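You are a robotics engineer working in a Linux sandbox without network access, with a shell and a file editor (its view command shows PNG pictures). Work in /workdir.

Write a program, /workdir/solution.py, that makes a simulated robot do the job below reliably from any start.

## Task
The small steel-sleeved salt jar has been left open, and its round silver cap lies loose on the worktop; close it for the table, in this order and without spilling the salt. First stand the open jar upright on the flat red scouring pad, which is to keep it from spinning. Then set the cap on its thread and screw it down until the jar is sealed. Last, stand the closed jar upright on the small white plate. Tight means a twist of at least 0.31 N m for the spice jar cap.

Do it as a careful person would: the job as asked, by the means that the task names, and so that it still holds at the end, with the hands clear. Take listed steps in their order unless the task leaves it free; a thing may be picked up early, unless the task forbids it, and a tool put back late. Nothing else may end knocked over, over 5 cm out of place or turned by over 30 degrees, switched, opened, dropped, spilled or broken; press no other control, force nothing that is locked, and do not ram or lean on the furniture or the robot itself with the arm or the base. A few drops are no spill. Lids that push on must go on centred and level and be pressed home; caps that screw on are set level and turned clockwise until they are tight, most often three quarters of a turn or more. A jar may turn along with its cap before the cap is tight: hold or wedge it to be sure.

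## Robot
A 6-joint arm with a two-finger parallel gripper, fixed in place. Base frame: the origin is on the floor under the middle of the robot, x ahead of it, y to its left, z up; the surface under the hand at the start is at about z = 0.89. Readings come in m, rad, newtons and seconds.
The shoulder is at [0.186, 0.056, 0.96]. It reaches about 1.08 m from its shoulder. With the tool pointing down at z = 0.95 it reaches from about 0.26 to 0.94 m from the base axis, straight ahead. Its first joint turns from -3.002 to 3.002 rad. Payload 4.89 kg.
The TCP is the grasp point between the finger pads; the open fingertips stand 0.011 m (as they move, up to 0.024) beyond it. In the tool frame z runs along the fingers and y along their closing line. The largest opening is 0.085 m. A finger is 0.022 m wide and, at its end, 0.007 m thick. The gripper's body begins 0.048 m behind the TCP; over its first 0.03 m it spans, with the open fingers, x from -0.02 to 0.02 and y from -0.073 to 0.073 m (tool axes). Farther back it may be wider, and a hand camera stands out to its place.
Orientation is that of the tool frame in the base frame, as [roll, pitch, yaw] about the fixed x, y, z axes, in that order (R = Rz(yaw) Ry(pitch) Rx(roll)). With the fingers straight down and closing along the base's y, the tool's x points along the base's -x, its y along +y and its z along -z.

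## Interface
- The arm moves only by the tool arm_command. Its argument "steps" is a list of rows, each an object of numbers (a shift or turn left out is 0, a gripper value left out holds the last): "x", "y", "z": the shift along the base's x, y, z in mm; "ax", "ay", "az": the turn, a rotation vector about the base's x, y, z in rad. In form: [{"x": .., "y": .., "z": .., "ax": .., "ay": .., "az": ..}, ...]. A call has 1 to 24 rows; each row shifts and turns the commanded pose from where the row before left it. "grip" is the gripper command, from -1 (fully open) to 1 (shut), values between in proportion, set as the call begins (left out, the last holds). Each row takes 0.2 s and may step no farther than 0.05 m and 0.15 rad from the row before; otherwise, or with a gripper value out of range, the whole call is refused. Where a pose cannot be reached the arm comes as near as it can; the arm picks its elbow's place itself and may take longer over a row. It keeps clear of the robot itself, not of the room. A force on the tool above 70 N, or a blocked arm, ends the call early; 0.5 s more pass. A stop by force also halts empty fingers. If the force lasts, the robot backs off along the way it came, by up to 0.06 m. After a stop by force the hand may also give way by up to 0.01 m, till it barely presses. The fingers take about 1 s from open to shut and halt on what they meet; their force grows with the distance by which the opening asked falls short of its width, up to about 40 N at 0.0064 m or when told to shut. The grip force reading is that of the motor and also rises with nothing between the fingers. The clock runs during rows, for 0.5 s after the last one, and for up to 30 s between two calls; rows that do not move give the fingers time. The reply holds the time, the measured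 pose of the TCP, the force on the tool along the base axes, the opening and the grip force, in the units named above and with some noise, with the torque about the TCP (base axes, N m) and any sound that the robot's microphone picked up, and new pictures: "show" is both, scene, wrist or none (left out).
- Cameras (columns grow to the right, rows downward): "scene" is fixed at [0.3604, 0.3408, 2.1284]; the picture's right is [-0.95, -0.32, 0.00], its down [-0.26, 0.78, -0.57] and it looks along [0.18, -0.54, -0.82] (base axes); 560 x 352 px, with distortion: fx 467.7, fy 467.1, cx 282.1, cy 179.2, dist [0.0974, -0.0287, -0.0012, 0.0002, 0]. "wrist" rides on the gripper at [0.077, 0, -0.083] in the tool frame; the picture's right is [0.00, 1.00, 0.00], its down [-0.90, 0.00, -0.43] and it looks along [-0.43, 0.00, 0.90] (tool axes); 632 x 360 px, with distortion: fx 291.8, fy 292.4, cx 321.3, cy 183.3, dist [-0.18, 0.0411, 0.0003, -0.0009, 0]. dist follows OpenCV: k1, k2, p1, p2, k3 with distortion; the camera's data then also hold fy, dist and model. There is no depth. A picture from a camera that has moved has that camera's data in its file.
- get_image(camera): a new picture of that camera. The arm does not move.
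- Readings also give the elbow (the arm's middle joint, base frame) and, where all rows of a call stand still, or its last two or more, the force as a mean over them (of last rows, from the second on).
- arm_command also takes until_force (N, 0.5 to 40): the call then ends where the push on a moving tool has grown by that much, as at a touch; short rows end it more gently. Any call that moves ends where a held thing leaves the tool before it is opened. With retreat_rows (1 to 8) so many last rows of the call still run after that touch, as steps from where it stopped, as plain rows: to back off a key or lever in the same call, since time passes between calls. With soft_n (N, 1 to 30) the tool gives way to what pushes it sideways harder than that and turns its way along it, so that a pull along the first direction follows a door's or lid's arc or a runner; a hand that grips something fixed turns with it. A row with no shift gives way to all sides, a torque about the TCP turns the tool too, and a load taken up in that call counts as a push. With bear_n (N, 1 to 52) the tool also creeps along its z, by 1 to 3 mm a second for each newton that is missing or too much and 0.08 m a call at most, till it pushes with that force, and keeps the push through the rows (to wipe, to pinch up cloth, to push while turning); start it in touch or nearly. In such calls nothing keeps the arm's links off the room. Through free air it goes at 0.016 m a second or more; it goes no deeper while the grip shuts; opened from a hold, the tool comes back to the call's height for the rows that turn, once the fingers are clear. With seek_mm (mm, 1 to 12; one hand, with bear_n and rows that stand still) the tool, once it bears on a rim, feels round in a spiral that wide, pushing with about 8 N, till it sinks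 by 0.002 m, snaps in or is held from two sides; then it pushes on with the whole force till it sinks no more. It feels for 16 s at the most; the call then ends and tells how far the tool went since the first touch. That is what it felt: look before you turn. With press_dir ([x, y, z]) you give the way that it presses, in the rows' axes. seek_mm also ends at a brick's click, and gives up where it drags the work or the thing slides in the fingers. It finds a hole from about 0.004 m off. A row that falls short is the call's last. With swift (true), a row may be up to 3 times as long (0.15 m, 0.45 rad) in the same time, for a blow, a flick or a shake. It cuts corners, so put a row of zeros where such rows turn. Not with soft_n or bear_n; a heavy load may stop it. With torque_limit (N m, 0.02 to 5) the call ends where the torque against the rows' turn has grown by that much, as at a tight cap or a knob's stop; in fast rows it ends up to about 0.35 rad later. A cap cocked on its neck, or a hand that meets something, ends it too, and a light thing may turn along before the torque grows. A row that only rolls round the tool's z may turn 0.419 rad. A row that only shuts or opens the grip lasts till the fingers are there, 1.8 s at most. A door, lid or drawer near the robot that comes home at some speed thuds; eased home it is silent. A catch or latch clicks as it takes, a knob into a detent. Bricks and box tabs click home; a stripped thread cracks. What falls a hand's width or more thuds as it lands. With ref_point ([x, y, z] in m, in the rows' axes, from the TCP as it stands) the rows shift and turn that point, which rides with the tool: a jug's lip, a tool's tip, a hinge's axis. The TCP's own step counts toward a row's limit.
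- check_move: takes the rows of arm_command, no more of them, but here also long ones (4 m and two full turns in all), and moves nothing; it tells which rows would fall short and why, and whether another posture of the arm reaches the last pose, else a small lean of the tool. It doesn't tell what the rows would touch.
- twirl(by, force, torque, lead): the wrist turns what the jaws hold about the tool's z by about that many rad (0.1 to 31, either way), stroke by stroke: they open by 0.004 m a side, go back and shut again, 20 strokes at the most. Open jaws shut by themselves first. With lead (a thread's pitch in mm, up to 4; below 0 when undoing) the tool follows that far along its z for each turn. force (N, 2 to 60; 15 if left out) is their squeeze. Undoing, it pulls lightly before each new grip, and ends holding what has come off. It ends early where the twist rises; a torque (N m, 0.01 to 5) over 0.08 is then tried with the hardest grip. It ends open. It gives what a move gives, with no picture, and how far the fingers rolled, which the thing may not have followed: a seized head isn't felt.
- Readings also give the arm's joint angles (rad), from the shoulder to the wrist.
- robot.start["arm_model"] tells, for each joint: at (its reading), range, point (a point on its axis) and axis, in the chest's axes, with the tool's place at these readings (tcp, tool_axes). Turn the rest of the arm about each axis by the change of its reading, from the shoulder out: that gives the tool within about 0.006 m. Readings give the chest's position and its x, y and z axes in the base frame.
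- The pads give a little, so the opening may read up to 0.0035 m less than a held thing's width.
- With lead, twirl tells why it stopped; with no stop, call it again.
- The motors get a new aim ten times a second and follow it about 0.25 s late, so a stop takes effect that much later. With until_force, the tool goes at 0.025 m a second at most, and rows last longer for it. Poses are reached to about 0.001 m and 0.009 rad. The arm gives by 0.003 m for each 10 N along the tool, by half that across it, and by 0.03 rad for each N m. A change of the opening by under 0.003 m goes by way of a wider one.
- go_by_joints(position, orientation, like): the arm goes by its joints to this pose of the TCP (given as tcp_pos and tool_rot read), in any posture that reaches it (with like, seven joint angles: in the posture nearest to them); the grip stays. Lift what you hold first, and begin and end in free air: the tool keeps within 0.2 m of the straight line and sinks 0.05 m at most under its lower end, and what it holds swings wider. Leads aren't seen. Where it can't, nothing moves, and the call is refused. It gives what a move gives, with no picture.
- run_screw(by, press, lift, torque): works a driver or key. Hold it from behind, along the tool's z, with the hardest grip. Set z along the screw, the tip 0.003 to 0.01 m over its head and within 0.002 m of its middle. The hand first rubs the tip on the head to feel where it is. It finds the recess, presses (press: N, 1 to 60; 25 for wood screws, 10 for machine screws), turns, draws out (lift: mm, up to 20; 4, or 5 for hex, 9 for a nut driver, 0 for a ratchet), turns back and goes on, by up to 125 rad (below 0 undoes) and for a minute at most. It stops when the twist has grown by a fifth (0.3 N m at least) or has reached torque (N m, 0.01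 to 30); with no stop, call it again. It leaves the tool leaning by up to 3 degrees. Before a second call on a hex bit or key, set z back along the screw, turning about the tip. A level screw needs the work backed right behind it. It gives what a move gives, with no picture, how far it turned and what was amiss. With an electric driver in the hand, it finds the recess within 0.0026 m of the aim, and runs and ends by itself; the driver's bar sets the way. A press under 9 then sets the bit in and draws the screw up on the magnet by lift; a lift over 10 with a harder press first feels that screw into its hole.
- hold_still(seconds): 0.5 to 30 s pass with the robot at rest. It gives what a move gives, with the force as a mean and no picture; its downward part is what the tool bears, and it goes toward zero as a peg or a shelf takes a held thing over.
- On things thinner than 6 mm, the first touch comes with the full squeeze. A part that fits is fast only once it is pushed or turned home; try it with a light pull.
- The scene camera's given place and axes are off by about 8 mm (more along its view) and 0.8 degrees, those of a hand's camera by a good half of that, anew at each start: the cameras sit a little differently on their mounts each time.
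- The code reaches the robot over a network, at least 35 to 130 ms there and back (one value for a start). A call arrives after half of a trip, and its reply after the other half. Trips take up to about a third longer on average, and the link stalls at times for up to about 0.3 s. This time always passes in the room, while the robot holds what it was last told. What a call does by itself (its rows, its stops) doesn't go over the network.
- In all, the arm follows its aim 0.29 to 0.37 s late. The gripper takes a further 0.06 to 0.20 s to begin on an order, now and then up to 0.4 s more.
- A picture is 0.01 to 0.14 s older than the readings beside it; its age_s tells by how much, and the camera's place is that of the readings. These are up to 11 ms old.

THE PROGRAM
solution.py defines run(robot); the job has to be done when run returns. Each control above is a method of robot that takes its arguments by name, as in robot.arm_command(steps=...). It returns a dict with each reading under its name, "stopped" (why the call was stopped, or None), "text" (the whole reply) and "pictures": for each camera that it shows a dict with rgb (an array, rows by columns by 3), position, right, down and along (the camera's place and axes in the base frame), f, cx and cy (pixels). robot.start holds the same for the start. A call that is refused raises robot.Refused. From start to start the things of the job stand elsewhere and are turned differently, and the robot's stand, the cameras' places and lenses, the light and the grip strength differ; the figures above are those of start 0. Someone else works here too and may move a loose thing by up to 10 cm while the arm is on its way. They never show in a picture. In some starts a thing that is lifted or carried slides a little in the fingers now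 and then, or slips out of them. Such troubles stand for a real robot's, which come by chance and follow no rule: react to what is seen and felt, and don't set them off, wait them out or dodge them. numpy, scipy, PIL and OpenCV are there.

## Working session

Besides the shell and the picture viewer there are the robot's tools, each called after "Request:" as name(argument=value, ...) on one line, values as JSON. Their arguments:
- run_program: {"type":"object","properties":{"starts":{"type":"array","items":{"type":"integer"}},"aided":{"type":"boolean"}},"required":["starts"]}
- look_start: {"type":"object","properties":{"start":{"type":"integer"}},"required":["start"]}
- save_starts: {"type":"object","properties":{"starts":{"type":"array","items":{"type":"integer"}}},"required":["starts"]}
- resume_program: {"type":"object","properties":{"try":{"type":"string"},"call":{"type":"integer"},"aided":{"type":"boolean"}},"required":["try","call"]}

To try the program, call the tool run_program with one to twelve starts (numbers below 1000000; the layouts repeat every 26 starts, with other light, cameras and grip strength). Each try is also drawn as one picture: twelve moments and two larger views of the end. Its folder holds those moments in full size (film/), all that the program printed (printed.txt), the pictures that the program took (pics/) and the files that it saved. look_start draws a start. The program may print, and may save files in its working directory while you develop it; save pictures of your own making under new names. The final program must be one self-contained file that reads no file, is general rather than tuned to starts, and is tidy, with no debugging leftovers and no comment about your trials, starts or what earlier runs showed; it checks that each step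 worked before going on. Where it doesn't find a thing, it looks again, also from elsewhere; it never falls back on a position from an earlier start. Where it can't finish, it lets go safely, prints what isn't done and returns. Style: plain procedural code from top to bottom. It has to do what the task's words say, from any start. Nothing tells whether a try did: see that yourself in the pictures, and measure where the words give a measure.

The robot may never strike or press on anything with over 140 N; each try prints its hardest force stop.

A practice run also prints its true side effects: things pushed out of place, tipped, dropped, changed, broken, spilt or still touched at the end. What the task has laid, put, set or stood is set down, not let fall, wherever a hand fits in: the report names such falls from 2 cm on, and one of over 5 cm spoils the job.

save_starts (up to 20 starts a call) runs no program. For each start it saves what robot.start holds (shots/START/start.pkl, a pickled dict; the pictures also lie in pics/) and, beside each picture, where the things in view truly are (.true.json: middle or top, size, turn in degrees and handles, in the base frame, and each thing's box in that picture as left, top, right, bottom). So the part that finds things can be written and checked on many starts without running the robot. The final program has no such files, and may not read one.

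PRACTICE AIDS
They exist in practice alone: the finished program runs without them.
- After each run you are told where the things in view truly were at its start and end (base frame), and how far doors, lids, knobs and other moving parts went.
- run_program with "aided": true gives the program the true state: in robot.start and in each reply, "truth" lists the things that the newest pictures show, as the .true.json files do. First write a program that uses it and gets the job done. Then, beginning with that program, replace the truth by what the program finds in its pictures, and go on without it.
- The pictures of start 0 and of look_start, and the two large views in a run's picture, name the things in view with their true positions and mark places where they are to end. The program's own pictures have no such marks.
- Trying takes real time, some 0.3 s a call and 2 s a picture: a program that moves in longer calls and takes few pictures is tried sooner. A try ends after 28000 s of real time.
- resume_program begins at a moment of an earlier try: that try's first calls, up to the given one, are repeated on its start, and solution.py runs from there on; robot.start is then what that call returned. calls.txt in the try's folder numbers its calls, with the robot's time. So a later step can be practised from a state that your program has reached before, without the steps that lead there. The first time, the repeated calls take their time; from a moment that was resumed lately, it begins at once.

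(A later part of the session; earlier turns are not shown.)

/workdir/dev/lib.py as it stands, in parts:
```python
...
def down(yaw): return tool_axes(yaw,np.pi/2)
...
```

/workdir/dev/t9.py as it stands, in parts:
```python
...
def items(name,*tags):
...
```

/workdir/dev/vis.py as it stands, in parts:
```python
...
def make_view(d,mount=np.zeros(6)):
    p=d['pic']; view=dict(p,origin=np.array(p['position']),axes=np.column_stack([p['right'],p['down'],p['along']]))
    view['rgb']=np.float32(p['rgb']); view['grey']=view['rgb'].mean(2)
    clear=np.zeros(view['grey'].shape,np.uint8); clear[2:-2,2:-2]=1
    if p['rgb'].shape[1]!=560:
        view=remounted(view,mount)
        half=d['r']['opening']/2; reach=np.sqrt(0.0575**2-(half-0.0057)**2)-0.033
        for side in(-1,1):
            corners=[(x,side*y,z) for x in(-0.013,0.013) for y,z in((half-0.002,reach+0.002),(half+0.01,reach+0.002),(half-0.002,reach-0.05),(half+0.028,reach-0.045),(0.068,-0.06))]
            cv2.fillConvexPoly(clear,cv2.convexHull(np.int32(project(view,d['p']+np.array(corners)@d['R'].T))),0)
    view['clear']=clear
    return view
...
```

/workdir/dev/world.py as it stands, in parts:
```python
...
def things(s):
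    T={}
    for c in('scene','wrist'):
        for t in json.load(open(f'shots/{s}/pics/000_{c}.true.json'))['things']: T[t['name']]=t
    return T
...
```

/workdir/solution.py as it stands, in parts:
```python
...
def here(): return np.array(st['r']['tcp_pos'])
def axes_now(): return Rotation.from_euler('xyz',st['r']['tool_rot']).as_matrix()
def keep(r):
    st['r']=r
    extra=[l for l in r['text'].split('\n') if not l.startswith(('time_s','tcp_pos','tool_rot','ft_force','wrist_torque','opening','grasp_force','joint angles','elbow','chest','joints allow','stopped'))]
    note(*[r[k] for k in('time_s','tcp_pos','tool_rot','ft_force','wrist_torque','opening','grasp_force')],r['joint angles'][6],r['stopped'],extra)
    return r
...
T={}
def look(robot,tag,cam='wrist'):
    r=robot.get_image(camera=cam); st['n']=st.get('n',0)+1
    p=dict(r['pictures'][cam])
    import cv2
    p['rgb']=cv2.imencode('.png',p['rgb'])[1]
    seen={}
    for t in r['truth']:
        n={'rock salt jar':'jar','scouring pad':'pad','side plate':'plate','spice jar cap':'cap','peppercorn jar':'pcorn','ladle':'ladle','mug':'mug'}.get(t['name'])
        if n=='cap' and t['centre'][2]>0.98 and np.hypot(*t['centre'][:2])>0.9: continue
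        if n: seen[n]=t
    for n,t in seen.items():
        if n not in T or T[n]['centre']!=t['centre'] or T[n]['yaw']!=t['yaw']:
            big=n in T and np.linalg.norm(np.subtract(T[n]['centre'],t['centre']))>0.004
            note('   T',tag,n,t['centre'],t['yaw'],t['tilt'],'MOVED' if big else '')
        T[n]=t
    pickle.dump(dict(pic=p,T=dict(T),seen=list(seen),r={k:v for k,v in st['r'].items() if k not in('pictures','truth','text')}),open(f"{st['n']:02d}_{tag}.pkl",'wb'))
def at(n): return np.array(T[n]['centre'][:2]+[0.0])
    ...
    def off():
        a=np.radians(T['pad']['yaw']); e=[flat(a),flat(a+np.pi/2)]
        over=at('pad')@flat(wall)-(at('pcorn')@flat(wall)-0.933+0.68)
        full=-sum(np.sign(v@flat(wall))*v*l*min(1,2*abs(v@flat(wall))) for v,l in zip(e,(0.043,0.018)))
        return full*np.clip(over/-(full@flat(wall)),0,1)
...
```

```bash
cd /workdir/dev; cat > main.py <<'E'
"""Closes the salt jar: stands it on the red pad, screws its cap on and stands it on the white plate."""

import cv2
import numpy as np
from scipy.optimize import least_squares
from scipy.spatial.transform import Rotation

UP = np.array([0.0, 0.0, 1.0])
LEVEL = np.array([1.0, 1.0, 0.0])
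PIVOT = np.array([0.06, 0.0, 0.0])  # the axis of the arm's first joint
DOWN = np.pi / 2                    # dip of the fingers when they work from above
SLANT = np.radians(42)              # dip of the fingers when they hold the jar

WORKTOP = 0.89
PAD_TOP = WORKTOP + 0.009
PAD_HALF = np.array([0.075, 0.05])
PLATE_FLOOR = WORKTOP + 0.006
PLATE_RIM = WORKTOP + 0.02
JAR_HEIGHT = 0.096
CAP_HEIGHT = 0.015
FREE_DEPTH = 0.37                   # utensils hang over the worktop farther in than this
TIGHT = 0.38                        # N m, with a margin over the 0.31 that seals the jar
PRESS = 46                          # N, so that the pad holds the jar against that twist

state = {}


class Stuck(Exception):
    """The job can't go on."""


# Geometry

def flat(angle):
    return np.array([np.cos(angle), np.sin(angle), 0.0])


def frame(angle):
    return np.column_stack([flat(angle), flat(angle + np.pi / 2), UP])


def wrap(angle):
    return (angle + np.pi) % (2 * np.pi) - np.pi


def bearing(place, origin=PIVOT):
    return np.arctan2(place[1] - origin[1], place[0] - origin[0])


def apart(place, other=PIVOT):
    return np.hypot(place[0] - other[0], place[1] - other[1])


def at_height(place, z):
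    return np.array([place[0], place[1], z])


def cells(count, step):
    """A level square of points round the origin."""
    return np.moveaxis(np.mgrid[-count:count + 1, -count:count + 1, 0:1][..., 0], 0, -1) * step


def depth(place):
    """How far a place lies behind the worktop's front edge."""
    return (place * LEVEL) @ flat(state["inward"]) - state["front"]


def support(place):
    """The height of what lies under a place."""
    pad, plate = state["pad"], state["plate"]
    if np.all(np.abs((place - pad) @ frame(pad[2]))[:2] < PAD_HALF):
        return PAD_TOP
    if plate is not None and apart(place, plate) < 0.09:
        return PLATE_FLOOR
    return WORKTOP


# The arm

def tcp():
    return np.array(state["reply"]["tcp_pos"])


def tool_axes():
    return Rotation.from_euler("xyz", state["reply"]["tool_rot"]).as_matrix()


def axes_for(heading, dip):
    along = flat(heading) * np.cos(dip) - UP * np.sin(dip)
    across = flat(heading + np.pi / 2)
    return np.column_stack([np.cross(across, along), across, along])


def attitude():
    """Heading and dip of the fingers. The heading isn't wrapped: it tells how far the wrist is wound."""
    axes, joints = tool_axes(), state["reply"]["joint angles"]
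    wound = joints[0] - joints[-1]
    heading = wound + wrap(np.arctan2(-axes[0, 1], axes[1, 1]) - wound)
    return heading, np.arctan2(-axes[2, 2], axes[:, 2] @ flat(heading))


def slant_heading(place):
    """The heading for a slanted hand at a place: outward, or sideways where the wrist lacks room."""
    reach = apart(place)
    return bearing(place) - np.arccos(np.clip((reach ** 2 + 0.18 ** 2 - 0.42 ** 2) / (0.36 * reach), -1, 1))


def command(robot, rows, **options):
    """Runs rows and returns why they were stopped, or an empty string."""
    state["reply"] = robot.arm_command(steps=rows, **options)
    return state["reply"]["stopped"] or ""


def move(robot, position, heading=None, dip=None, step=0.04, within=0.003):
    """Goes to a pose in a straight line. Returns False if a held thing left the fingers on the way."""
    goal = np.array([now if asked is None else asked for now, asked in zip(attitude(), (heading, dip))])
    if dip is None:
        goal[1] = state["dip"]
    state["dip"] = goal[1]
    for attempt in range(3):
        shift, start, axes = position - tcp(), np.array(attitude()), tool_axes()
        turn = np.linalg.norm(goal - start)
        if attempt and np.linalg.norm(shift) < within and turn < 0.02:
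            break
        count = int(max(np.linalg.norm(shift) / step, turn / (3 * step))) + 1
        rows = []
        for between in np.linspace(start, goal, count + 1)[1:]:
            roll = Rotation.from_matrix(axes_for(*between) @ axes.T).as_rotvec()
            rows.append(dict(zip(("x", "y", "z", "ax", "ay", "az"), np.r_[1000 * shift / count, roll].tolist())))
            axes = axes_for(*between)
        rows.append({})
        for first in range(0, len(rows), 24):
            stop = command(robot, rows[first:first + 24])
            if "left the tool" in stop:
                return False
            if stop:
                raise Stuck("the arm was stopped: " + stop)
    return True


def grip(robot, opening):
    command(robot, [{}], grip=float(np.clip(1 - 2 * opening / 0.085, -1, 1)))


def holding():
    return 0.042 < state["reply"]["opening"] < 0.055 and state["reply"]["grasp_force"] > 10


def touch_down(robot, travel, force=3):
    """Lowers the hand gently. Returns True if it met something."""
    return "force" in command(robot, [{"z": -1.5}] * min(24, int(travel / 0.0015) + 1), until_force=force)


def back_off(robot):
    """Opens the slanted hand and draws it back and up, to where it sees what it held."""
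    behind = -flat(attitude()[0])
    grip(robot, 0.066)
    move(robot, tcp() + 0.06 * behind + 0.02 * UP)
    move(robot, at_height(tcp() + 0.06 * behind, 1.03))


def rise(robot):
    """Takes the empty hand out from under what hangs, to a height where it passes over the things."""
    out = max(0.0, depth(tcp()) - FREE_DEPTH - 0.03) * flat(state["inward"])
    if tcp()[2] < 1.05 or out.any():
        move(robot, at_height(tcp() - out, max(tcp()[2], 1.06)))


# Pictures

def project(view, points):
    local = (np.float32(points) - np.float32(view["origin"])) @ np.float32(view["axes"])
    x, y = np.moveaxis(local[..., :2] / np.maximum(local[..., 2:], 1e-3), -1, 0)
    k1, k2, p1, p2, k3 = map(float, view["dist"])
    r = np.minimum(x * x + y * y, 2.5)
    gain = 1 + r * (k1 + r * (k2 + r * k3))
    u = view["cx"] + view["f"] * (x * gain + 2 * p1 * x * y + p2 * (r + 2 * x * x))
    v = view["cy"] + view["fy"] * (y * gain + 2 * p2 * x * y + p1 * (r + 2 * y * y))
    return np.float32(np.stack([u, v], -1))


def rays(view, pixels):
    """Lines of sight through pixels, in the camera's axes."""
    lens = np.array([[view["f"], 0, view["cx"]], [0, view["fy"], view["cy"]], [0, 0, 1]])
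    pixels = np.float64(pixels).reshape(-1, 1, 2)
    xy = cv2.undistortPointsIter(pixels, lens, np.float64(view["dist"]), None, None, (3, 30, 1e-6))[:, 0]
    return np.c_[xy, np.ones(len(xy))]


def on_level(view, sight, z):
    """Where lines of sight meet a level plane. Those that miss it end far away."""
    way = sight @ view["axes"].T
    return view["origin"] + way * (z - view["origin"][2]) / np.minimum(way[:, 2:], -1e-3)


def sample(image, pixels):
    parts = np.array_split(pixels, len(pixels) // 30000 + 1)
    return np.concatenate([cv2.remap(np.float32(image), part, None, cv2.INTER_LINEAR) for part in parts])


def blur(image, sigma):
    return cv2.GaussianBlur(image, (0, 0), sigma)


def remounted(view, mount):
    turn = Rotation.from_rotvec(mount[3:]).as_matrix()
    return dict(view, origin=view["origin"] + view["axes"] @ mount[:3], axes=view["axes"] @ turn)


def mask_fingers(view):
    half = state["reply"]["opening"] / 2
    tip = np.sqrt(0.0575 ** 2 - (half - 0.0057) ** 2) - 0.031
    profile = ((half - 0.002, tip), (half + 0.01, tip), (half - 0.002, tip - 0.052),
               (half + 0.028, tip - 0.047), (0.068, -0.06))
    for side in (-1, 1):
        corners = np.array([(x, side * y, z) for x in (-0.013, 0.013) for y, z in profile])
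        pixels = np.int32(project(view, tcp() + corners @ tool_axes().T))
        cv2.fillConvexPoly(view["clear"], cv2.convexHull(pixels), 0)


def look(robot, camera="wrist"):
    """Takes a picture and prepares the maps that the finders use."""
    picture = robot.get_image(camera=camera)["pictures"][camera]
    rgb = np.float32(picture["rgb"])
    grey = rgb.mean(2)
    view = dict(picture, grey=grey, origin=np.array(picture["position"]),
                axes=np.column_stack([picture["right"], picture["down"], picture["along"]]),
                clear=np.pad(np.ones(np.subtract(grey.shape, 4), np.uint8), 2))
    if camera == "wrist":
        view = remounted(view, state["mount"])
        mask_fingers(view)
    clear = view["clear"]

    # Edges as strength and doubled angle, so that light-to-dark and dark-to-light count alike.
    smooth = blur(np.log(rgb + 25), 0.9)
    gx, gy = (cv2.Sobel(smooth, cv2.CV_32F, *order) / 8 for order in ((1, 0), (0, 1)))
    size = np.sqrt((gx * gx + gy * gy).mean(2)) + 1e-6
    weight = clear / (size * (size + 0.008))
    view["edges"] = np.dstack([(gx * gx - gy * gy).mean(2) * weight, (2 * gx * gy).mean(2) * weight, clear])

    red, green, blue = np.moveaxis(blur(rgb, 0.8), -1, 0)
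    view["red"] = clear * (np.minimum(red - 2 * green + blue, red - blue) > 0.16 * (red + green + blue + 30))

    # The worktop sets the picture's white: "pale" is what resembles it.
    low, view["white"] = np.percentile(grey[clear > 0], [70, 88])
    tint = blur(rgb, 1.5)
    tint /= tint.sum(2, keepdims=True) + 1
    usual = np.median(tint[(grey >= low) & (grey <= view["white"])], 0)
    view["pale"] = clear * (grey > 0.6 * view["white"]) * (np.abs(tint - usual).sum(2) < 0.08)
    return view


# Round things. An outline is a list of (radius, height, angle from the camera's side, runs upright).

def arc(radius, height, half_angle, count):
    return [(radius, height, angle, 0) for angle in np.linspace(-half_angle, half_angle, 2 * count + 1)[1::2]]


def outline_points(view, bases, outline):
    radius, height, angle, upright = np.float32(outline).T
    toward = np.float32(view["origin"] - bases)
    angle = np.arctan2(toward[:, 1:2], toward[:, :1]) + angle
    cos, sin = np.cos(angle), np.sin(angle)
    points = np.float32(bases)[:, None] + np.stack([radius * cos, radius * sin, height + 0 * cos], -1)
    return points, np.stack([-sin * (1 - upright), cos * (1 - upright), upright + 0 * cos], -1)


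def values(view, image, bases, outline):
    return sample(image, project(view, outline_points(view, bases, outline)[0]))


def outline_fit(view, bases, outline):
    """For each base, the share of the outline's visible part that runs along edges of the picture."""
    points, tangents = outline_points(view, bases, outline)
    pixels = project(view, points)
    du, dv = np.moveaxis(project(view, points + 0.002 * tangents) - pixels, -1, 0)
    cos2, sin2, seen = np.moveaxis(sample(view["edges"], pixels), -1, 0)
    strength = np.hypot(cos2, sin2) + 1e-6
    along = (cos2 * (dv * dv - du * du) - 2 * sin2 * du * dv) / ((du * du + dv * dv + 1e-9) * strength)
    return (strength * np.maximum(along, 0) ** 6).sum(1) / np.maximum(seen.sum(1), 0.7 * len(outline))


def ramp(value, zero, one):
    return np.clip((value - zero) / (one - zero), 0, 1)


def like_salt_jar(view, bases):
    """Grey grains under a plain sleeve; peppercorns are far darker."""
    foot = [point for height in (0.009, 0.013, 0.017, 0.021) for point in arc(0.022, height, 0.9, 8)]
    sleeve = [point for height in (0.034, 0.046, 0.058, 0.07) for point in arc(0.024, height, 0.9, 6)]
    grain = np.abs(blur(view["grey"], 0.6) - blur(view["grey"], 2))
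    foot_tone, sleeve_tone, foot_grain, sleeve_grain = (
        np.percentile(values(view, image, bases, part), 75, axis=1) + 0.1
        for image in (view["grey"], grain) for part in (foot, sleeve))
    ratio = foot_tone / sleeve_tone
    return (ramp(ratio, 0.34, 0.44) * ramp(ratio, 1.1, 0.9) * ramp(foot_grain / foot_tone, 0.03, 0.06)
            * ramp(sleeve_grain / sleeve_tone, 0.07, 0.03))


def like_cap(view, bases):
    """Polished steel, with glints and dark reflections, lying in the open."""
    top = [point for radius in (0.004, 0.008, 0.012, 0.016, 0.02) for point in arc(radius, 0.014, np.pi, 16)]
    tones = values(view, view["grey"], bases, top)
    around = values(view, view["pale"] | view["red"] | 1 - view["clear"], bases, arc(0.045, 0, np.pi, 24))
    return (ramp(tones.max(1) / view["white"], 0.8, 1.0) * ramp(tones.std(1) / (tones.mean(1) + 1), 0.06, 0.12)
            * ramp(around.mean(1), 0.3, 0.6))


def like_plate(view, bases):
    dish = arc(0.05, 0.008, np.pi, 16) + arc(0.075, 0.014, np.pi, 24)
    pale, seen = (values(view, view[name], bases, dish).sum(1) for name in ("pale", "clear"))
    return ramp(pale / (seen + 1), 0.3, 0.65)


SLEEVE = ((0.0251, 0.03), (0.0242, 0.04), (0.0233, 0.05), (0.0227, 0.06), (0.0224, 0.07), (0.0227, 0.08),
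          (0.0233, 0.09))
JAR = dict(outline=arc(0.0253, 0.026, 1.1, 14) + arc(0.0234, 0.094, 1.1, 6)
           + [(radius, height, side, 1) for radius, height in SLEEVE for side in (-1.43, 1.43)],
           least=0.42, looks=like_salt_jar)
MOUTH = dict(outline=arc(0.0234, 0.094, np.pi, 48), least=0.5, looks=None)
CAP = dict(outline=arc(0.0251, 0.0112, np.pi, 32) + arc(0.025, 0.002, 1.2, 8), least=0.45, looks=like_cap)
PLATE = dict(outline=arc(0.089, 0.02, np.pi, 48), least=0.42, looks=like_plate)


def sharpen(view, thing, base, span, plane=np.eye(3)):
    """Shifts a base along the first two rows of plane to where the thing's outline fits best."""
    for step in (span / 12, span / 60):
        bases = base + cells(12, step).reshape(-1, 3) @ plane
        fits = outline_fit(view, bases, thing["outline"])
        base = bases[fits.argmax()]
    return base, fits.max()


def find(view, thing, level, near=None):
    """The middle of a thing's foot, if the picture shows it standing at that level; else None."""
    height = np.median([point[1] for point in thing["outline"]])
    rows, columns = view["grey"].shape
    bases = on_level(view, rays(view, np.mgrid[0:columns:2, 0:rows:2].reshape(2, -1).T), level + height)
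    away = np.linalg.norm((bases - (PIVOT if near is None else near)) * LEVEL, axis=1)
    bases = bases[(away < (1.05 if near is None else 0.14)) & (bases[:, 2] < level + height + 1e-4)] - height * UP
    if not len(bases):
        return None
    fits = outline_fit(view, bases, thing["outline"])
    best = np.argsort(-fits)[:3000]
    likeness = thing["looks"](view, bases[best]) if thing["looks"] else np.ones(len(best))
    choice = np.argmax(fits[best] * likeness)
    base = bases[best[choice]]
    base, fit = sharpen(view, thing, base, 0.02 * np.linalg.norm(base - view["origin"]))
    return base if fit * likeness[choice] > thing["least"] else None


def find_held(view, thing, offset):
    """Where a held thing's foot is, as (ahead, left, up) from the TCP; it may have slid from that offset."""
    axes = frame(attitude()[0])
    base, fit = sharpen(view, thing, tcp() + axes @ offset, 0.014, axes.T[[0, 2, 1]])
    return (base - tcp()) @ axes if fit > 0.8 * thing["least"] else offset


# The pad and the worktop

def find_pad(view, near=None):
    """The pad's (x, y, yaw), or None. A pose given as near is kept if the picture agrees with it."""
    if near is None:
        count, _, stats, middles = cv2.connectedComponentsWithStats(view["red"])
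        if count < 2:
            return None
        near = on_level(view, rays(view, middles[1 + stats[1:, 4].argmax()]), PAD_TOP)[0] * LEVEL
    plan, votes = cells(100, 0.002), 1.2 * view["red"] - 0.2 * view["clear"]
    votes = np.minimum(*(sample(votes, project(view, plan + at_height(near, z)))
                         for z in (WORKTOP + 0.002, PAD_TOP - 0.002)))
    yaws = near[2] + np.arange(0, np.pi, np.pi / 36)
    shapes = [np.all(np.abs(cells(46, 0.002) @ frame(yaw))[..., :2] < PAD_HALF, -1) for yaw in yaws]
    fits = np.array([cv2.filter2D(votes, -1, np.float32(shape / shape.sum())) for shape in shapes])
    turn, row, column = np.unravel_index(fits.argmax(), fits.shape)
    if fits.max() < 0.4:
        return None
    return near if fits[0, 100, 100] > fits.max() - 0.04 else at_height(near + plan[row, column], yaws[turn])


def pad_border(view):
    """Lines of sight to the border of the largest red patch, where nothing cuts it off."""
    patches = cv2.findContours(view["red"], cv2.RETR_EXTERNAL, cv2.CHAIN_APPROX_NONE)[0]
    border = max(patches, key=len)[:, 0]
    return rays(view, border[cv2.erode(view["clear"], np.ones((5, 5)))[border[:, 1], border[:, 0]] > 0][::2])


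def border_misfit(view, border, pad):
    """By how many pixels lines of sight pass outside the pad, a box with rounded corners."""
    gaps = []
    for z in (WORKTOP + 0.002, PAD_TOP - 0.002):
        out = np.abs((on_level(view, border, z) - pad) @ frame(pad[2]))[:, :2] - PAD_HALF + 0.007
        gaps.append(np.linalg.norm(np.maximum(out, 0), axis=1) + np.minimum(out.max(1), 0) - 0.007)
    return np.min(gaps, 0) * view["f"] / (view["origin"][2] - WORKTOP)


def find_front_edge(view):
    """The direction into the worktop and the distance of its front edge from the origin, or None."""
    best = (0, None)
    distances, along = np.arange(0.1, 0.6, 0.005), np.arange(-0.7, 0.7, 0.01)
    for inward in np.arange(-1.7, 1.7, 0.02):
        line = distances[:, None, None] * flat(inward) + along[:, None] * flat(inward + np.pi / 2) + WORKTOP * UP
        inside, outside = (project(view, line + side * 0.006 * flat(inward)) for side in (1, -1))
        lengths = 0.01 * np.sum(sample(view["pale"], inside) * sample(view["clear"] - view["pale"], outside), 1)
        if lengths.max() > best[0]:
            best = (lengths.max(), (inward, distances[lengths.argmax()]))
    return best[1] if best[0] > 0.35 else None


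def clear_heading(view, jar):
    """The heading at which the fingers pass the dark things that stand beside the jar."""
    plan = cells(30, 0.004)
    pixels = project(view, jar + plan + 0.012 * UP)
    dark = (sample(blur(view["grey"], 2), pixels) < 0.26 * view["white"]) & (sample(view["clear"], pixels) > 0.9)
    others = np.r_[plan[dark & (np.linalg.norm(plan, axis=-1) > 0.04)], [UP]]
    hand = np.array([(ahead, side * width, 0) for side in (-1, 1)
                     for ahead, width in ((0.012, 0.038), (-0.012, 0.044), (-0.027, 0.062), (-0.05, 0.066))])
    headings = slant_heading(jar) + np.radians([-5, 0, -10, 5, -15, 10, -20, 15, -25, 20])
    room = [np.linalg.norm(others[:, None] - hand @ frame(heading).T, axis=-1).min() for heading in headings]
    return headings[np.argmax(np.minimum(room, 0.014))]


# Looking about

def look_towards(robot, place):
    """Looks at a place from above, or from afar where the hand has no room over it."""
    rise(robot)
    heading = bearing(place)
    reach = np.clip(apart(place) - 0.02, 0.36, 0.52)
    dip = np.clip(np.radians(110) - np.arctan2(apart(place) - reach + 0.09, 0.29), np.radians(58), DOWN)
    move(robot, at_height(PIVOT + reach * flat(heading), 1.12), heading, dip, within=0.01)
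    return look(robot)


def outlooks(robot, reaches):
    """Wrist pictures of one part of the worktop after another."""
    for reach in reaches:
        for turn in (0.0, -0.5, 0.5, -0.25, -0.9, 0.25, 0.9):
            yield look_towards(robot, PIVOT + reach * flat(state["inward"] + turn))


def locate(robot, name, finder, guess=None):
    """Finds a thing from nearby: where it is expected, where the scene camera sees it, or by a search."""
    def clues():
        yield guess
        yield finder(look(robot, "scene"), None)
        for view in outlooks(robot, (0.55, 0.8, 0.38)):
            yield finder(view, None)

    for clue in clues():
        found = None if clue is None else finder(look_towards(robot, clue), clue)
        if found is not None:
            return found
    raise Stuck(f"the {name} wasn't found")


def find_worktop(robot):
    """Finds the front edge, which tells which way the wall lies and where the hand has headroom."""
    for turn in (0.0, -0.6, 0.6, -1.2, 1.2):
        move(robot, at_height(PIVOT + 0.37 * flat(turn), 1.19), turn, DOWN, within=0.01)
        edge = find_front_edge(look(robot))
        if edge is not None:
            state["inward"], state["front"] = edge
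            return
    raise Stuck("the worktop's edge wasn't found")


def calibrate(robot):
    """Looks at the pad from several sides, and fits its pose together with the wrist camera's mount."""
    for _ in range(3):
        pad = locate(robot, "red pad", find_pad)
        over = pad * LEVEL - max(0.0, depth(pad) - FREE_DEPTH + 0.04) * flat(state["inward"])
        views = [look(robot)]
        for turn, back, z in ((1.3, 0.02, 1.08), (0.0, -0.01, 1.0), (-1.5, 0.02, 1.08)):
            heading = bearing(over) + turn
            move(robot, at_height(over - back * flat(heading), z), heading, DOWN, within=0.01)
            views.append(look(robot))
        if any(find_pad(view, pad) is None for view in views):
            continue
        borders = [pad_border(view) for view in views]

        def misfits(x):
            return [border_misfit(remounted(view, x[3:9]), border, x[:3]) - x[9]
                    for view, border in zip(views, borders)]

        fit = least_squares(lambda x: np.concatenate(misfits(x) + [x[3:9] / 0.01]), np.r_[pad, np.zeros(7)],
                            loss="soft_l1", f_scale=0.5, x_scale=[1] * 9 + [100])
        if max(np.median(np.abs(part)) for part in misfits(fit.x)) < 1.0 and np.abs(fit.x[3:9]).max() < 0.03:
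            state["pad"], state["mount"] = fit.x[:3], fit.x[3:9]
            return
    raise Stuck("the red pad couldn't be measured")


# Moving the jar

def sight_jar(robot, guess):
    """Finds the upright jar from in front. Returns its place and the heading to take it at."""
    def clues():
        yield guess
        for view in outlooks(robot, (0.9, 0.65, 0.45)):
            yield find(view, JAR, WORKTOP)

    for clue in clues():
        if clue is not None:
            rise(robot)
            heading = slant_heading(clue)
            back = np.clip(apart(clue) - 0.5, 0.12, 0.22)
            move(robot, at_height(clue - back * flat(heading), 1.06), heading, np.radians(50), within=0.01)
            view = look(robot)
            jar = find(view, JAR, support(clue), clue)
            if jar is not None:
                return jar, clear_heading(view, jar)
    raise Stuck("the salt jar wasn't found standing upright")


def take_jar(robot, guess):
    """Grips the jar's waist from the side. Returns its foot's offset from the TCP."""
    for _ in range(6):
        guess, heading = sight_jar(robot, guess)
        grip(robot, 0.061)
        for back, height, step in ((0.1, 0.122, 0.04), (0.05, 0.078, 0.03), (0.008, 0.073, 0.012)):
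            jar = at_height(guess, support(guess))
            move(robot, jar - back * flat(heading) + height * UP, heading, SLANT, step, 0.002)
            guess = find(look(robot), JAR, jar[2], jar)
            if guess is None or apart(guess, jar) > 0.005 + back / 5:
                break
        else:
            grip(robot, 0)
            if holding():
                return np.array([(guess - tcp()) @ flat(heading), 0, guess[2] - tcp()[2]])
        if back < 0.1:
            back_off(robot)
        guess = jar if guess is None else guess
    raise Stuck("the salt jar couldn't be gripped")


def carry(robot, offset, aim, height):
    """Carries the held jar low to where aim points, and sets it down. Returns False if it was lost.

    aim takes a picture and returns the place for the jar's foot, and whether the picture showed it.
    """
    behind = -flat(attitude()[0])
    if not move(robot, tcp() + 0.014 * UP, step=0.007):
        return False
    if depth(tcp()) > 0.5 and not move(robot, tcp() + 0.05 * behind + 0.008 * UP, step=0.02):
        return False
    if not move(robot, at_height(tcp(), height - offset[2]), step=0.01):
        return False
    unseen = 0
    for _ in range(16):
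        view = look(robot)
        offset = find_held(view, JAR, offset)
        foot = tcp() + frame(attitude()[0]) @ offset
        place, seen = aim(view)
        unseen = 0 if seen else unseen + 1
        way = (place - foot) * LEVEL
        if depth(foot) > 0.51:
            way = (0.49 - depth(foot)) * flat(state["inward"])
        elif apart(foot, place) < 0.006:
            if unseen < 2:
                return set_down(robot, offset, place[2])
            aim(look(robot, "scene"))
            way = -0.08 * flat(attitude()[0])
        goal = at_height(foot + way / np.ceil(np.linalg.norm(way) / 0.13), height)
        heading = slant_heading(goal)
        if not move(robot, goal - frame(heading) @ offset, heading, step=0.022, within=0.005) or not holding():
            return False
    raise Stuck("the place for the jar wasn't found again")


def set_down(robot, offset, level):
    """Lowers the held jar till it stands. Returns False if it was lost."""
    if not move(robot, at_height(tcp(), level + 0.008 - offset[2]), step=0.008):
        return False
    touched = touch_down(robot, 0.02)
    if not holding():
        return False
    if not touched:
        raise Stuck("the jar met nothing to stand on")
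    return True


def stand_jar(robot, guess, aim, height, arrived):
    """Moves the jar till a picture shows it upright where it belongs. Returns its place."""
    for _ in range(5):
        offset = take_jar(robot, guess)
        placed = carry(robot, offset, aim, height)
        guess = tcp() + frame(attitude()[0]) @ offset
        back_off(robot)
        view = look(robot)
        aim(view)
        jar = find(view, JAR, support(guess), guess)
        if placed and jar is not None and arrived(jar):
            return jar
        guess = guess if jar is None else jar
    raise Stuck("the jar didn't stay where it was put")


def aim_at_pad(view):
    """The pad's middle, or a spot nearer the front edge if the hand has no headroom there."""
    found = find_pad(view, state["pad"])
    if found is not None:
        state["pad"] = found
    pad = state["pad"]
    inward = flat(state["inward"]) @ frame(pad[2])
    farthest = np.r_[PAD_HALF - 0.032, 0] * np.clip(2 * inward, -1, 1)
    share = np.clip((depth(pad) - FREE_DEPTH) / (farthest @ inward), 0, 1)
    return at_height(pad - share * frame(pad[2]) @ farthest, PAD_TOP), found is not None


def on_pad(jar):
    pad = state["pad"]
    return np.all(np.abs((jar - pad) @ frame(pad[2]))[:2] < PAD_HALF - 0.024)


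def find_plate(view, near):
    return find(view, PLATE, WORKTOP, near)


def aim_at_plate(view):
    found = find_plate(view, state["plate"])
    if found is not None:
        state["plate"] = found
    return at_height(state["plate"], PLATE_FLOOR), found is not None


def on_plate(jar):
    return apart(jar, state["plate"]) < 0.025


# The cap

def find_cap(view, near):
    return find(view, CAP, WORKTOP if near is None else support(near), near)


def capping_heading(jar):
    """The heading to start turning at: along the wall, with the camera passing on the open side."""
    return min(state["inward"] + np.pi / 2, bearing(jar) + 2.3)


def take_cap(robot, guess, jar):
    """Grips the cap from above. Returns its foot's offset from the TCP."""
    for _ in range(6):
        guess = locate(robot, "cap", find_cap, guess)
        heading = capping_heading(jar) if apart(guess, jar) > 0.19 else bearing(jar, guess)
        heading = bearing(guess) + np.clip(wrap(heading - bearing(guess) + 0.3) - 0.3, -2.9, 2.4)
        grip(robot, 0.066)
        for height in (0.16, 0.065):
            cap = at_height(guess, support(guess))
            move(robot, cap + height * UP, heading, DOWN)
            guess = find_cap(look(robot), cap)
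            if guess is None or apart(guess, cap) > 0.015:
                break
        else:
            move(robot, guess + 0.0235 * UP, heading, step=0.015, within=0.001)
            grip(robot, 0)
            if holding():
                return np.array([(guess - tcp()) @ flat(heading), 0, guess[2] - tcp()[2]])
            grip(robot, 0.066)
    raise Stuck("the cap couldn't be gripped")


def bring_cap(robot, offset, jar):
    """Carries the held cap over the jar's mouth. Returns the jar's place and the cap's offset, or None."""
    over = jar[2] + JAR_HEIGHT + 0.016 - offset[2]
    beside = jar + min(0.17, apart(tcp(), jar)) * flat(bearing(tcp(), jar))
    if not (move(robot, tcp() + 0.02 * UP, step=0.02, within=0.01)
            and move(robot, at_height(beside, tcp()[2]), step=0.03, within=0.01)
            and move(robot, at_height(beside, over), step=0.03, within=0.005)):
        return None
    for attempt in range(5):
        heading = capping_heading(jar)
        if not move(robot, at_height(jar + 0.052 * flat(heading), over + 0.03 * (attempt % 2)), heading):
            return None
        view = look(robot)
        mouth = find(view, MOUTH, PAD_TOP, jar)
        if mouth is None:
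            jar = jar + moved_with_pad(view)
        elif apart(mouth, jar) > 0.012:
            jar = mouth
        else:
            offset = find_held(view, CAP, offset)
            above = mouth + (JAR_HEIGHT + 0.011) * UP - frame(heading) @ offset
            arrived = (move(robot, at_height(above, tcp()[2]), heading, step=0.02)
                       and move(robot, above, heading, step=0.01, within=0.0008))
            return (mouth, offset) if arrived and holding() else None
    raise Stuck("the jar's mouth wasn't found")


def moved_with_pad(view):
    """How far the pad has been moved since it was last seen."""
    before = state["pad"]
    aim_at_pad(view)
    return (state["pad"] - before) * LEVEL


def start_thread(robot, offset):
    """Sets the held cap on the jar, gives it half a turn and lets go. Returns False if it was lost."""
    touched = touch_down(robot, 0.02)
    if not holding():
        return False
    if touched:
        middle = (frame(attitude()[0]) @ offset * LEVEL).tolist()
        command(robot, [{}] + [{"az": -0.135}] * 23, bear_n=8, torque_limit=0.3, ref_point=middle)
        grip(robot, 0.066)
    return touched


def press_and_turn(robot, turn, rows, torque):
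    """Bears on the cap with the fingertips and turns it. Returns True if the twist rose to that torque."""
    start = tcp()[2]
    command(robot, [{}] * 5, bear_n=PRESS)
    if tcp()[2] < start - 0.005:
        return False
    stop = command(robot, [{"az": -turn}] * rows, bear_n=PRESS, torque_limit=torque)
    return "torque" in stop and tcp()[2] > start - 0.005


def tighten(robot, jar):
    """Screws the cap down with the fingertips on its top, which presses the jar into the pad.

    Returns the jar's place once the cap is tight, else None.
    """
    for _ in range(4):
        heading = capping_heading(jar) - 0.3
        move(robot, at_height(tcp(), jar[2] + 0.155), dip=DOWN, step=0.02)
        move(robot, jar + 0.155 * UP, heading)
        cap = find(look(robot), dict(CAP, looks=None), jar[2] + JAR_HEIGHT + 0.001, jar)
        if cap is None or apart(cap, jar) > 0.012:
            return None
        jar = at_height(cap, jar[2])
        grip(robot, 0.03)
        move(robot, cap + (CAP_HEIGHT + 0.03) * UP, heading, step=0.01, within=0.001)
        tight = touch_down(robot, 0.018, 4) and press_and_turn(robot, 0.1, 24, TIGHT)
        tight = tight and press_and_turn(robot, 0.03, 8, TIGHT - 0.02)
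        if tcp()[2] < cap[2] + CAP_HEIGHT + 0.014:
            grip(robot, 0.066)
        command(robot, [{"z": 12}] * 3)
        grip(robot, 0.066)
        if tight:
            return at_height(tcp(), jar[2])
    return None


def close_jar(robot, jar):
    """Fetches the cap and screws it tight. Returns the jar's place."""
    guess = None
    for _ in range(4):
        offset = take_cap(robot, guess, jar)
        over = bring_cap(robot, offset, jar)
        if over is not None:
            jar, offset = over
            if start_thread(robot, offset):
                closed = tighten(robot, jar)
                if closed is not None:
                    return closed
        if holding():
            raise Stuck("the cap met no thread")
        guess = tcp()
        grip(robot, 0.066)
    raise Stuck("the cap couldn't be screwed tight")


def let_go(robot):
    """Stands what the hand holds on whatever is under it, and takes the hand away."""
    if holding():
        for _ in range(5):
            if touch_down(robot, 0.034):
                break
    if state["dip"] < np.radians(45):
        back_off(robot)
    else:
        grip(robot, 0.066)
    rise(robot)


def run(robot):
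    state.update(reply=robot.start, dip=DOWN, mount=np.zeros(6), inward=0.0, front=np.inf, pad=None, plate=None)
    to_do = ["stand the jar on the pad", "screw the cap tight", "stand the jar on the plate"]
    try:
        find_worktop(robot)
        calibrate(robot)
        jar = stand_jar(robot, None, aim_at_pad, PAD_TOP + 0.017, on_pad)
        to_do.pop(0)
        jar = close_jar(robot, jar)
        to_do.pop(0)
        state["plate"] = locate(robot, "white plate", find_plate)
        stand_jar(robot, jar, aim_at_plate, PLATE_RIM + 0.014, on_plate)
        to_do.pop(0)
        rise(robot)
        print("The jar is closed and stands on the plate.")
    except (Stuck, robot.Refused) as trouble:
        print(f"Stopped, as {trouble}. Not done: {', '.join(to_do) or 'take the hand away'}.")
        try:
            let_go(robot)
        except (Stuck, robot.Refused) as more:
            print(f"The hand couldn't be taken clear, as {more}.")
E
cat > debug.py <<'E'


# ---- development wrapper (not part of the final program)
import pickle, sys, time, traceback
def note(*a):
    with open('log.txt','a') as f: print(*a,file=f)
def r3(a,k=4): return None if a is None else ' '.join(f'{x:.{k}f}' for x in np.ravel(a))
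TRUTH={}; COUNT=[0]
class Spy:
    def __init__(s,robot): s.robot=robot; s.Refused=robot.Refused; s.start=robot.start
    def truth(s,r):
        for t in r.get('truth') or []:
            n={'rock salt jar':'jar','scouring pad':'pad','side plate':'plate','spice jar cap':'cap','peppercorn jar':'pcorn'}.get(t['name'])
            if n=='cap' and 'pcorn' in TRUTH and apart(t['centre'],TRUTH['pcorn']['centre'])<0.02: continue
            if n=='cap' and t['centre'][2]>0.98 and np.hypot(*t['centre'][:2])>0.92: continue
            if n:
                if n not in TRUTH or TRUTH[n]['centre']!=t['centre'] or TRUTH[n]['yaw']!=t['yaw']: note('    T',n,r3(t['centre'],3),t['yaw'],t['tilt'])
                TRUTH[n]=t
    def arm_command(s,steps,**o):
        r=s.robot.arm_command(steps=steps,**o); f=sys._getframe(2); who=f.f_code.co_name
        if who in('move','grip','touch_down'): who=f.f_back.f_code.co_name+'.'+who[0]
        heard=[l for l in r['text'].split('\n') if l.startswith('heard')]
        state['reply']=r
        note(f"{r['time_s']:.1f} {who} n{len(steps)} | {r3(r['tcp_pos'])} | {r3(attitude(),3)} | F {r3(r['ft_force'],1)} Tz {r['wrist_torque'][2]} w {r['opening']} g {r['grasp_force']} q7 {r['joint angles'][6]}",(r['stopped'] or '')[:70],*heard)
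        return r
    def get_image(s,camera):
        r=s.robot.get_image(camera=camera); s.truth(r); COUNT[0]+=1; tag=sys._getframe(2).f_code.co_name
        p=dict(r['pictures'][camera]); p['rgb']=cv2.imencode('.png',p['rgb'])[1]
        pickle.dump(dict(pic=p,T=dict(TRUTH),state={k:v for k,v in state.items() if k!='reply'},camera=camera,r={k:v for k,v in state['reply'].items() if k not in('pictures','truth','text')}),open(f'{COUNT[0]:02d}_{tag}.pkl','wb'))
        note('  pic',COUNT[0],tag,camera)
        return r
def traced(name):
    f=globals()[name]
    def g(*a,**k):
        out=f(*a,**k); kind=''
        if name in('find','sharpen','find_held'): kind={len(JAR['outline'])+0.42:'JAR'}.get(len(a[1]['outline'])+a[1]['least']) or {0.5:'MOUTH',0.45:'CAP',0.42:'PLATE'}.get(a[1]['least'],'?')
        if name=='sharpen': LAST[0]=out[1]
        else: note('    ',name,kind,r3(out),f'fit {LAST[0]:.2f}' if kind else '')
        return out
    globals()[name]=g
LAST=[0]
for _n in('find','sharpen','find_held','find_pad','find_front_edge','clear_heading'): traced(_n)
_run=run
def run(robot):
    try: _run(Spy(robot))
    except Exception: print(traceback.format_exc()[-1500:])
    note('mount',r3(state['mount']))
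E
cat > build.sh <<'E'
cd /workdir/dev; cat main.py debug.py > ../solution.py
E
sh build.sh; python3 -c "import main"; wc -l main.py; awk 'length>120' main.py
```

```text
797 main.py
```

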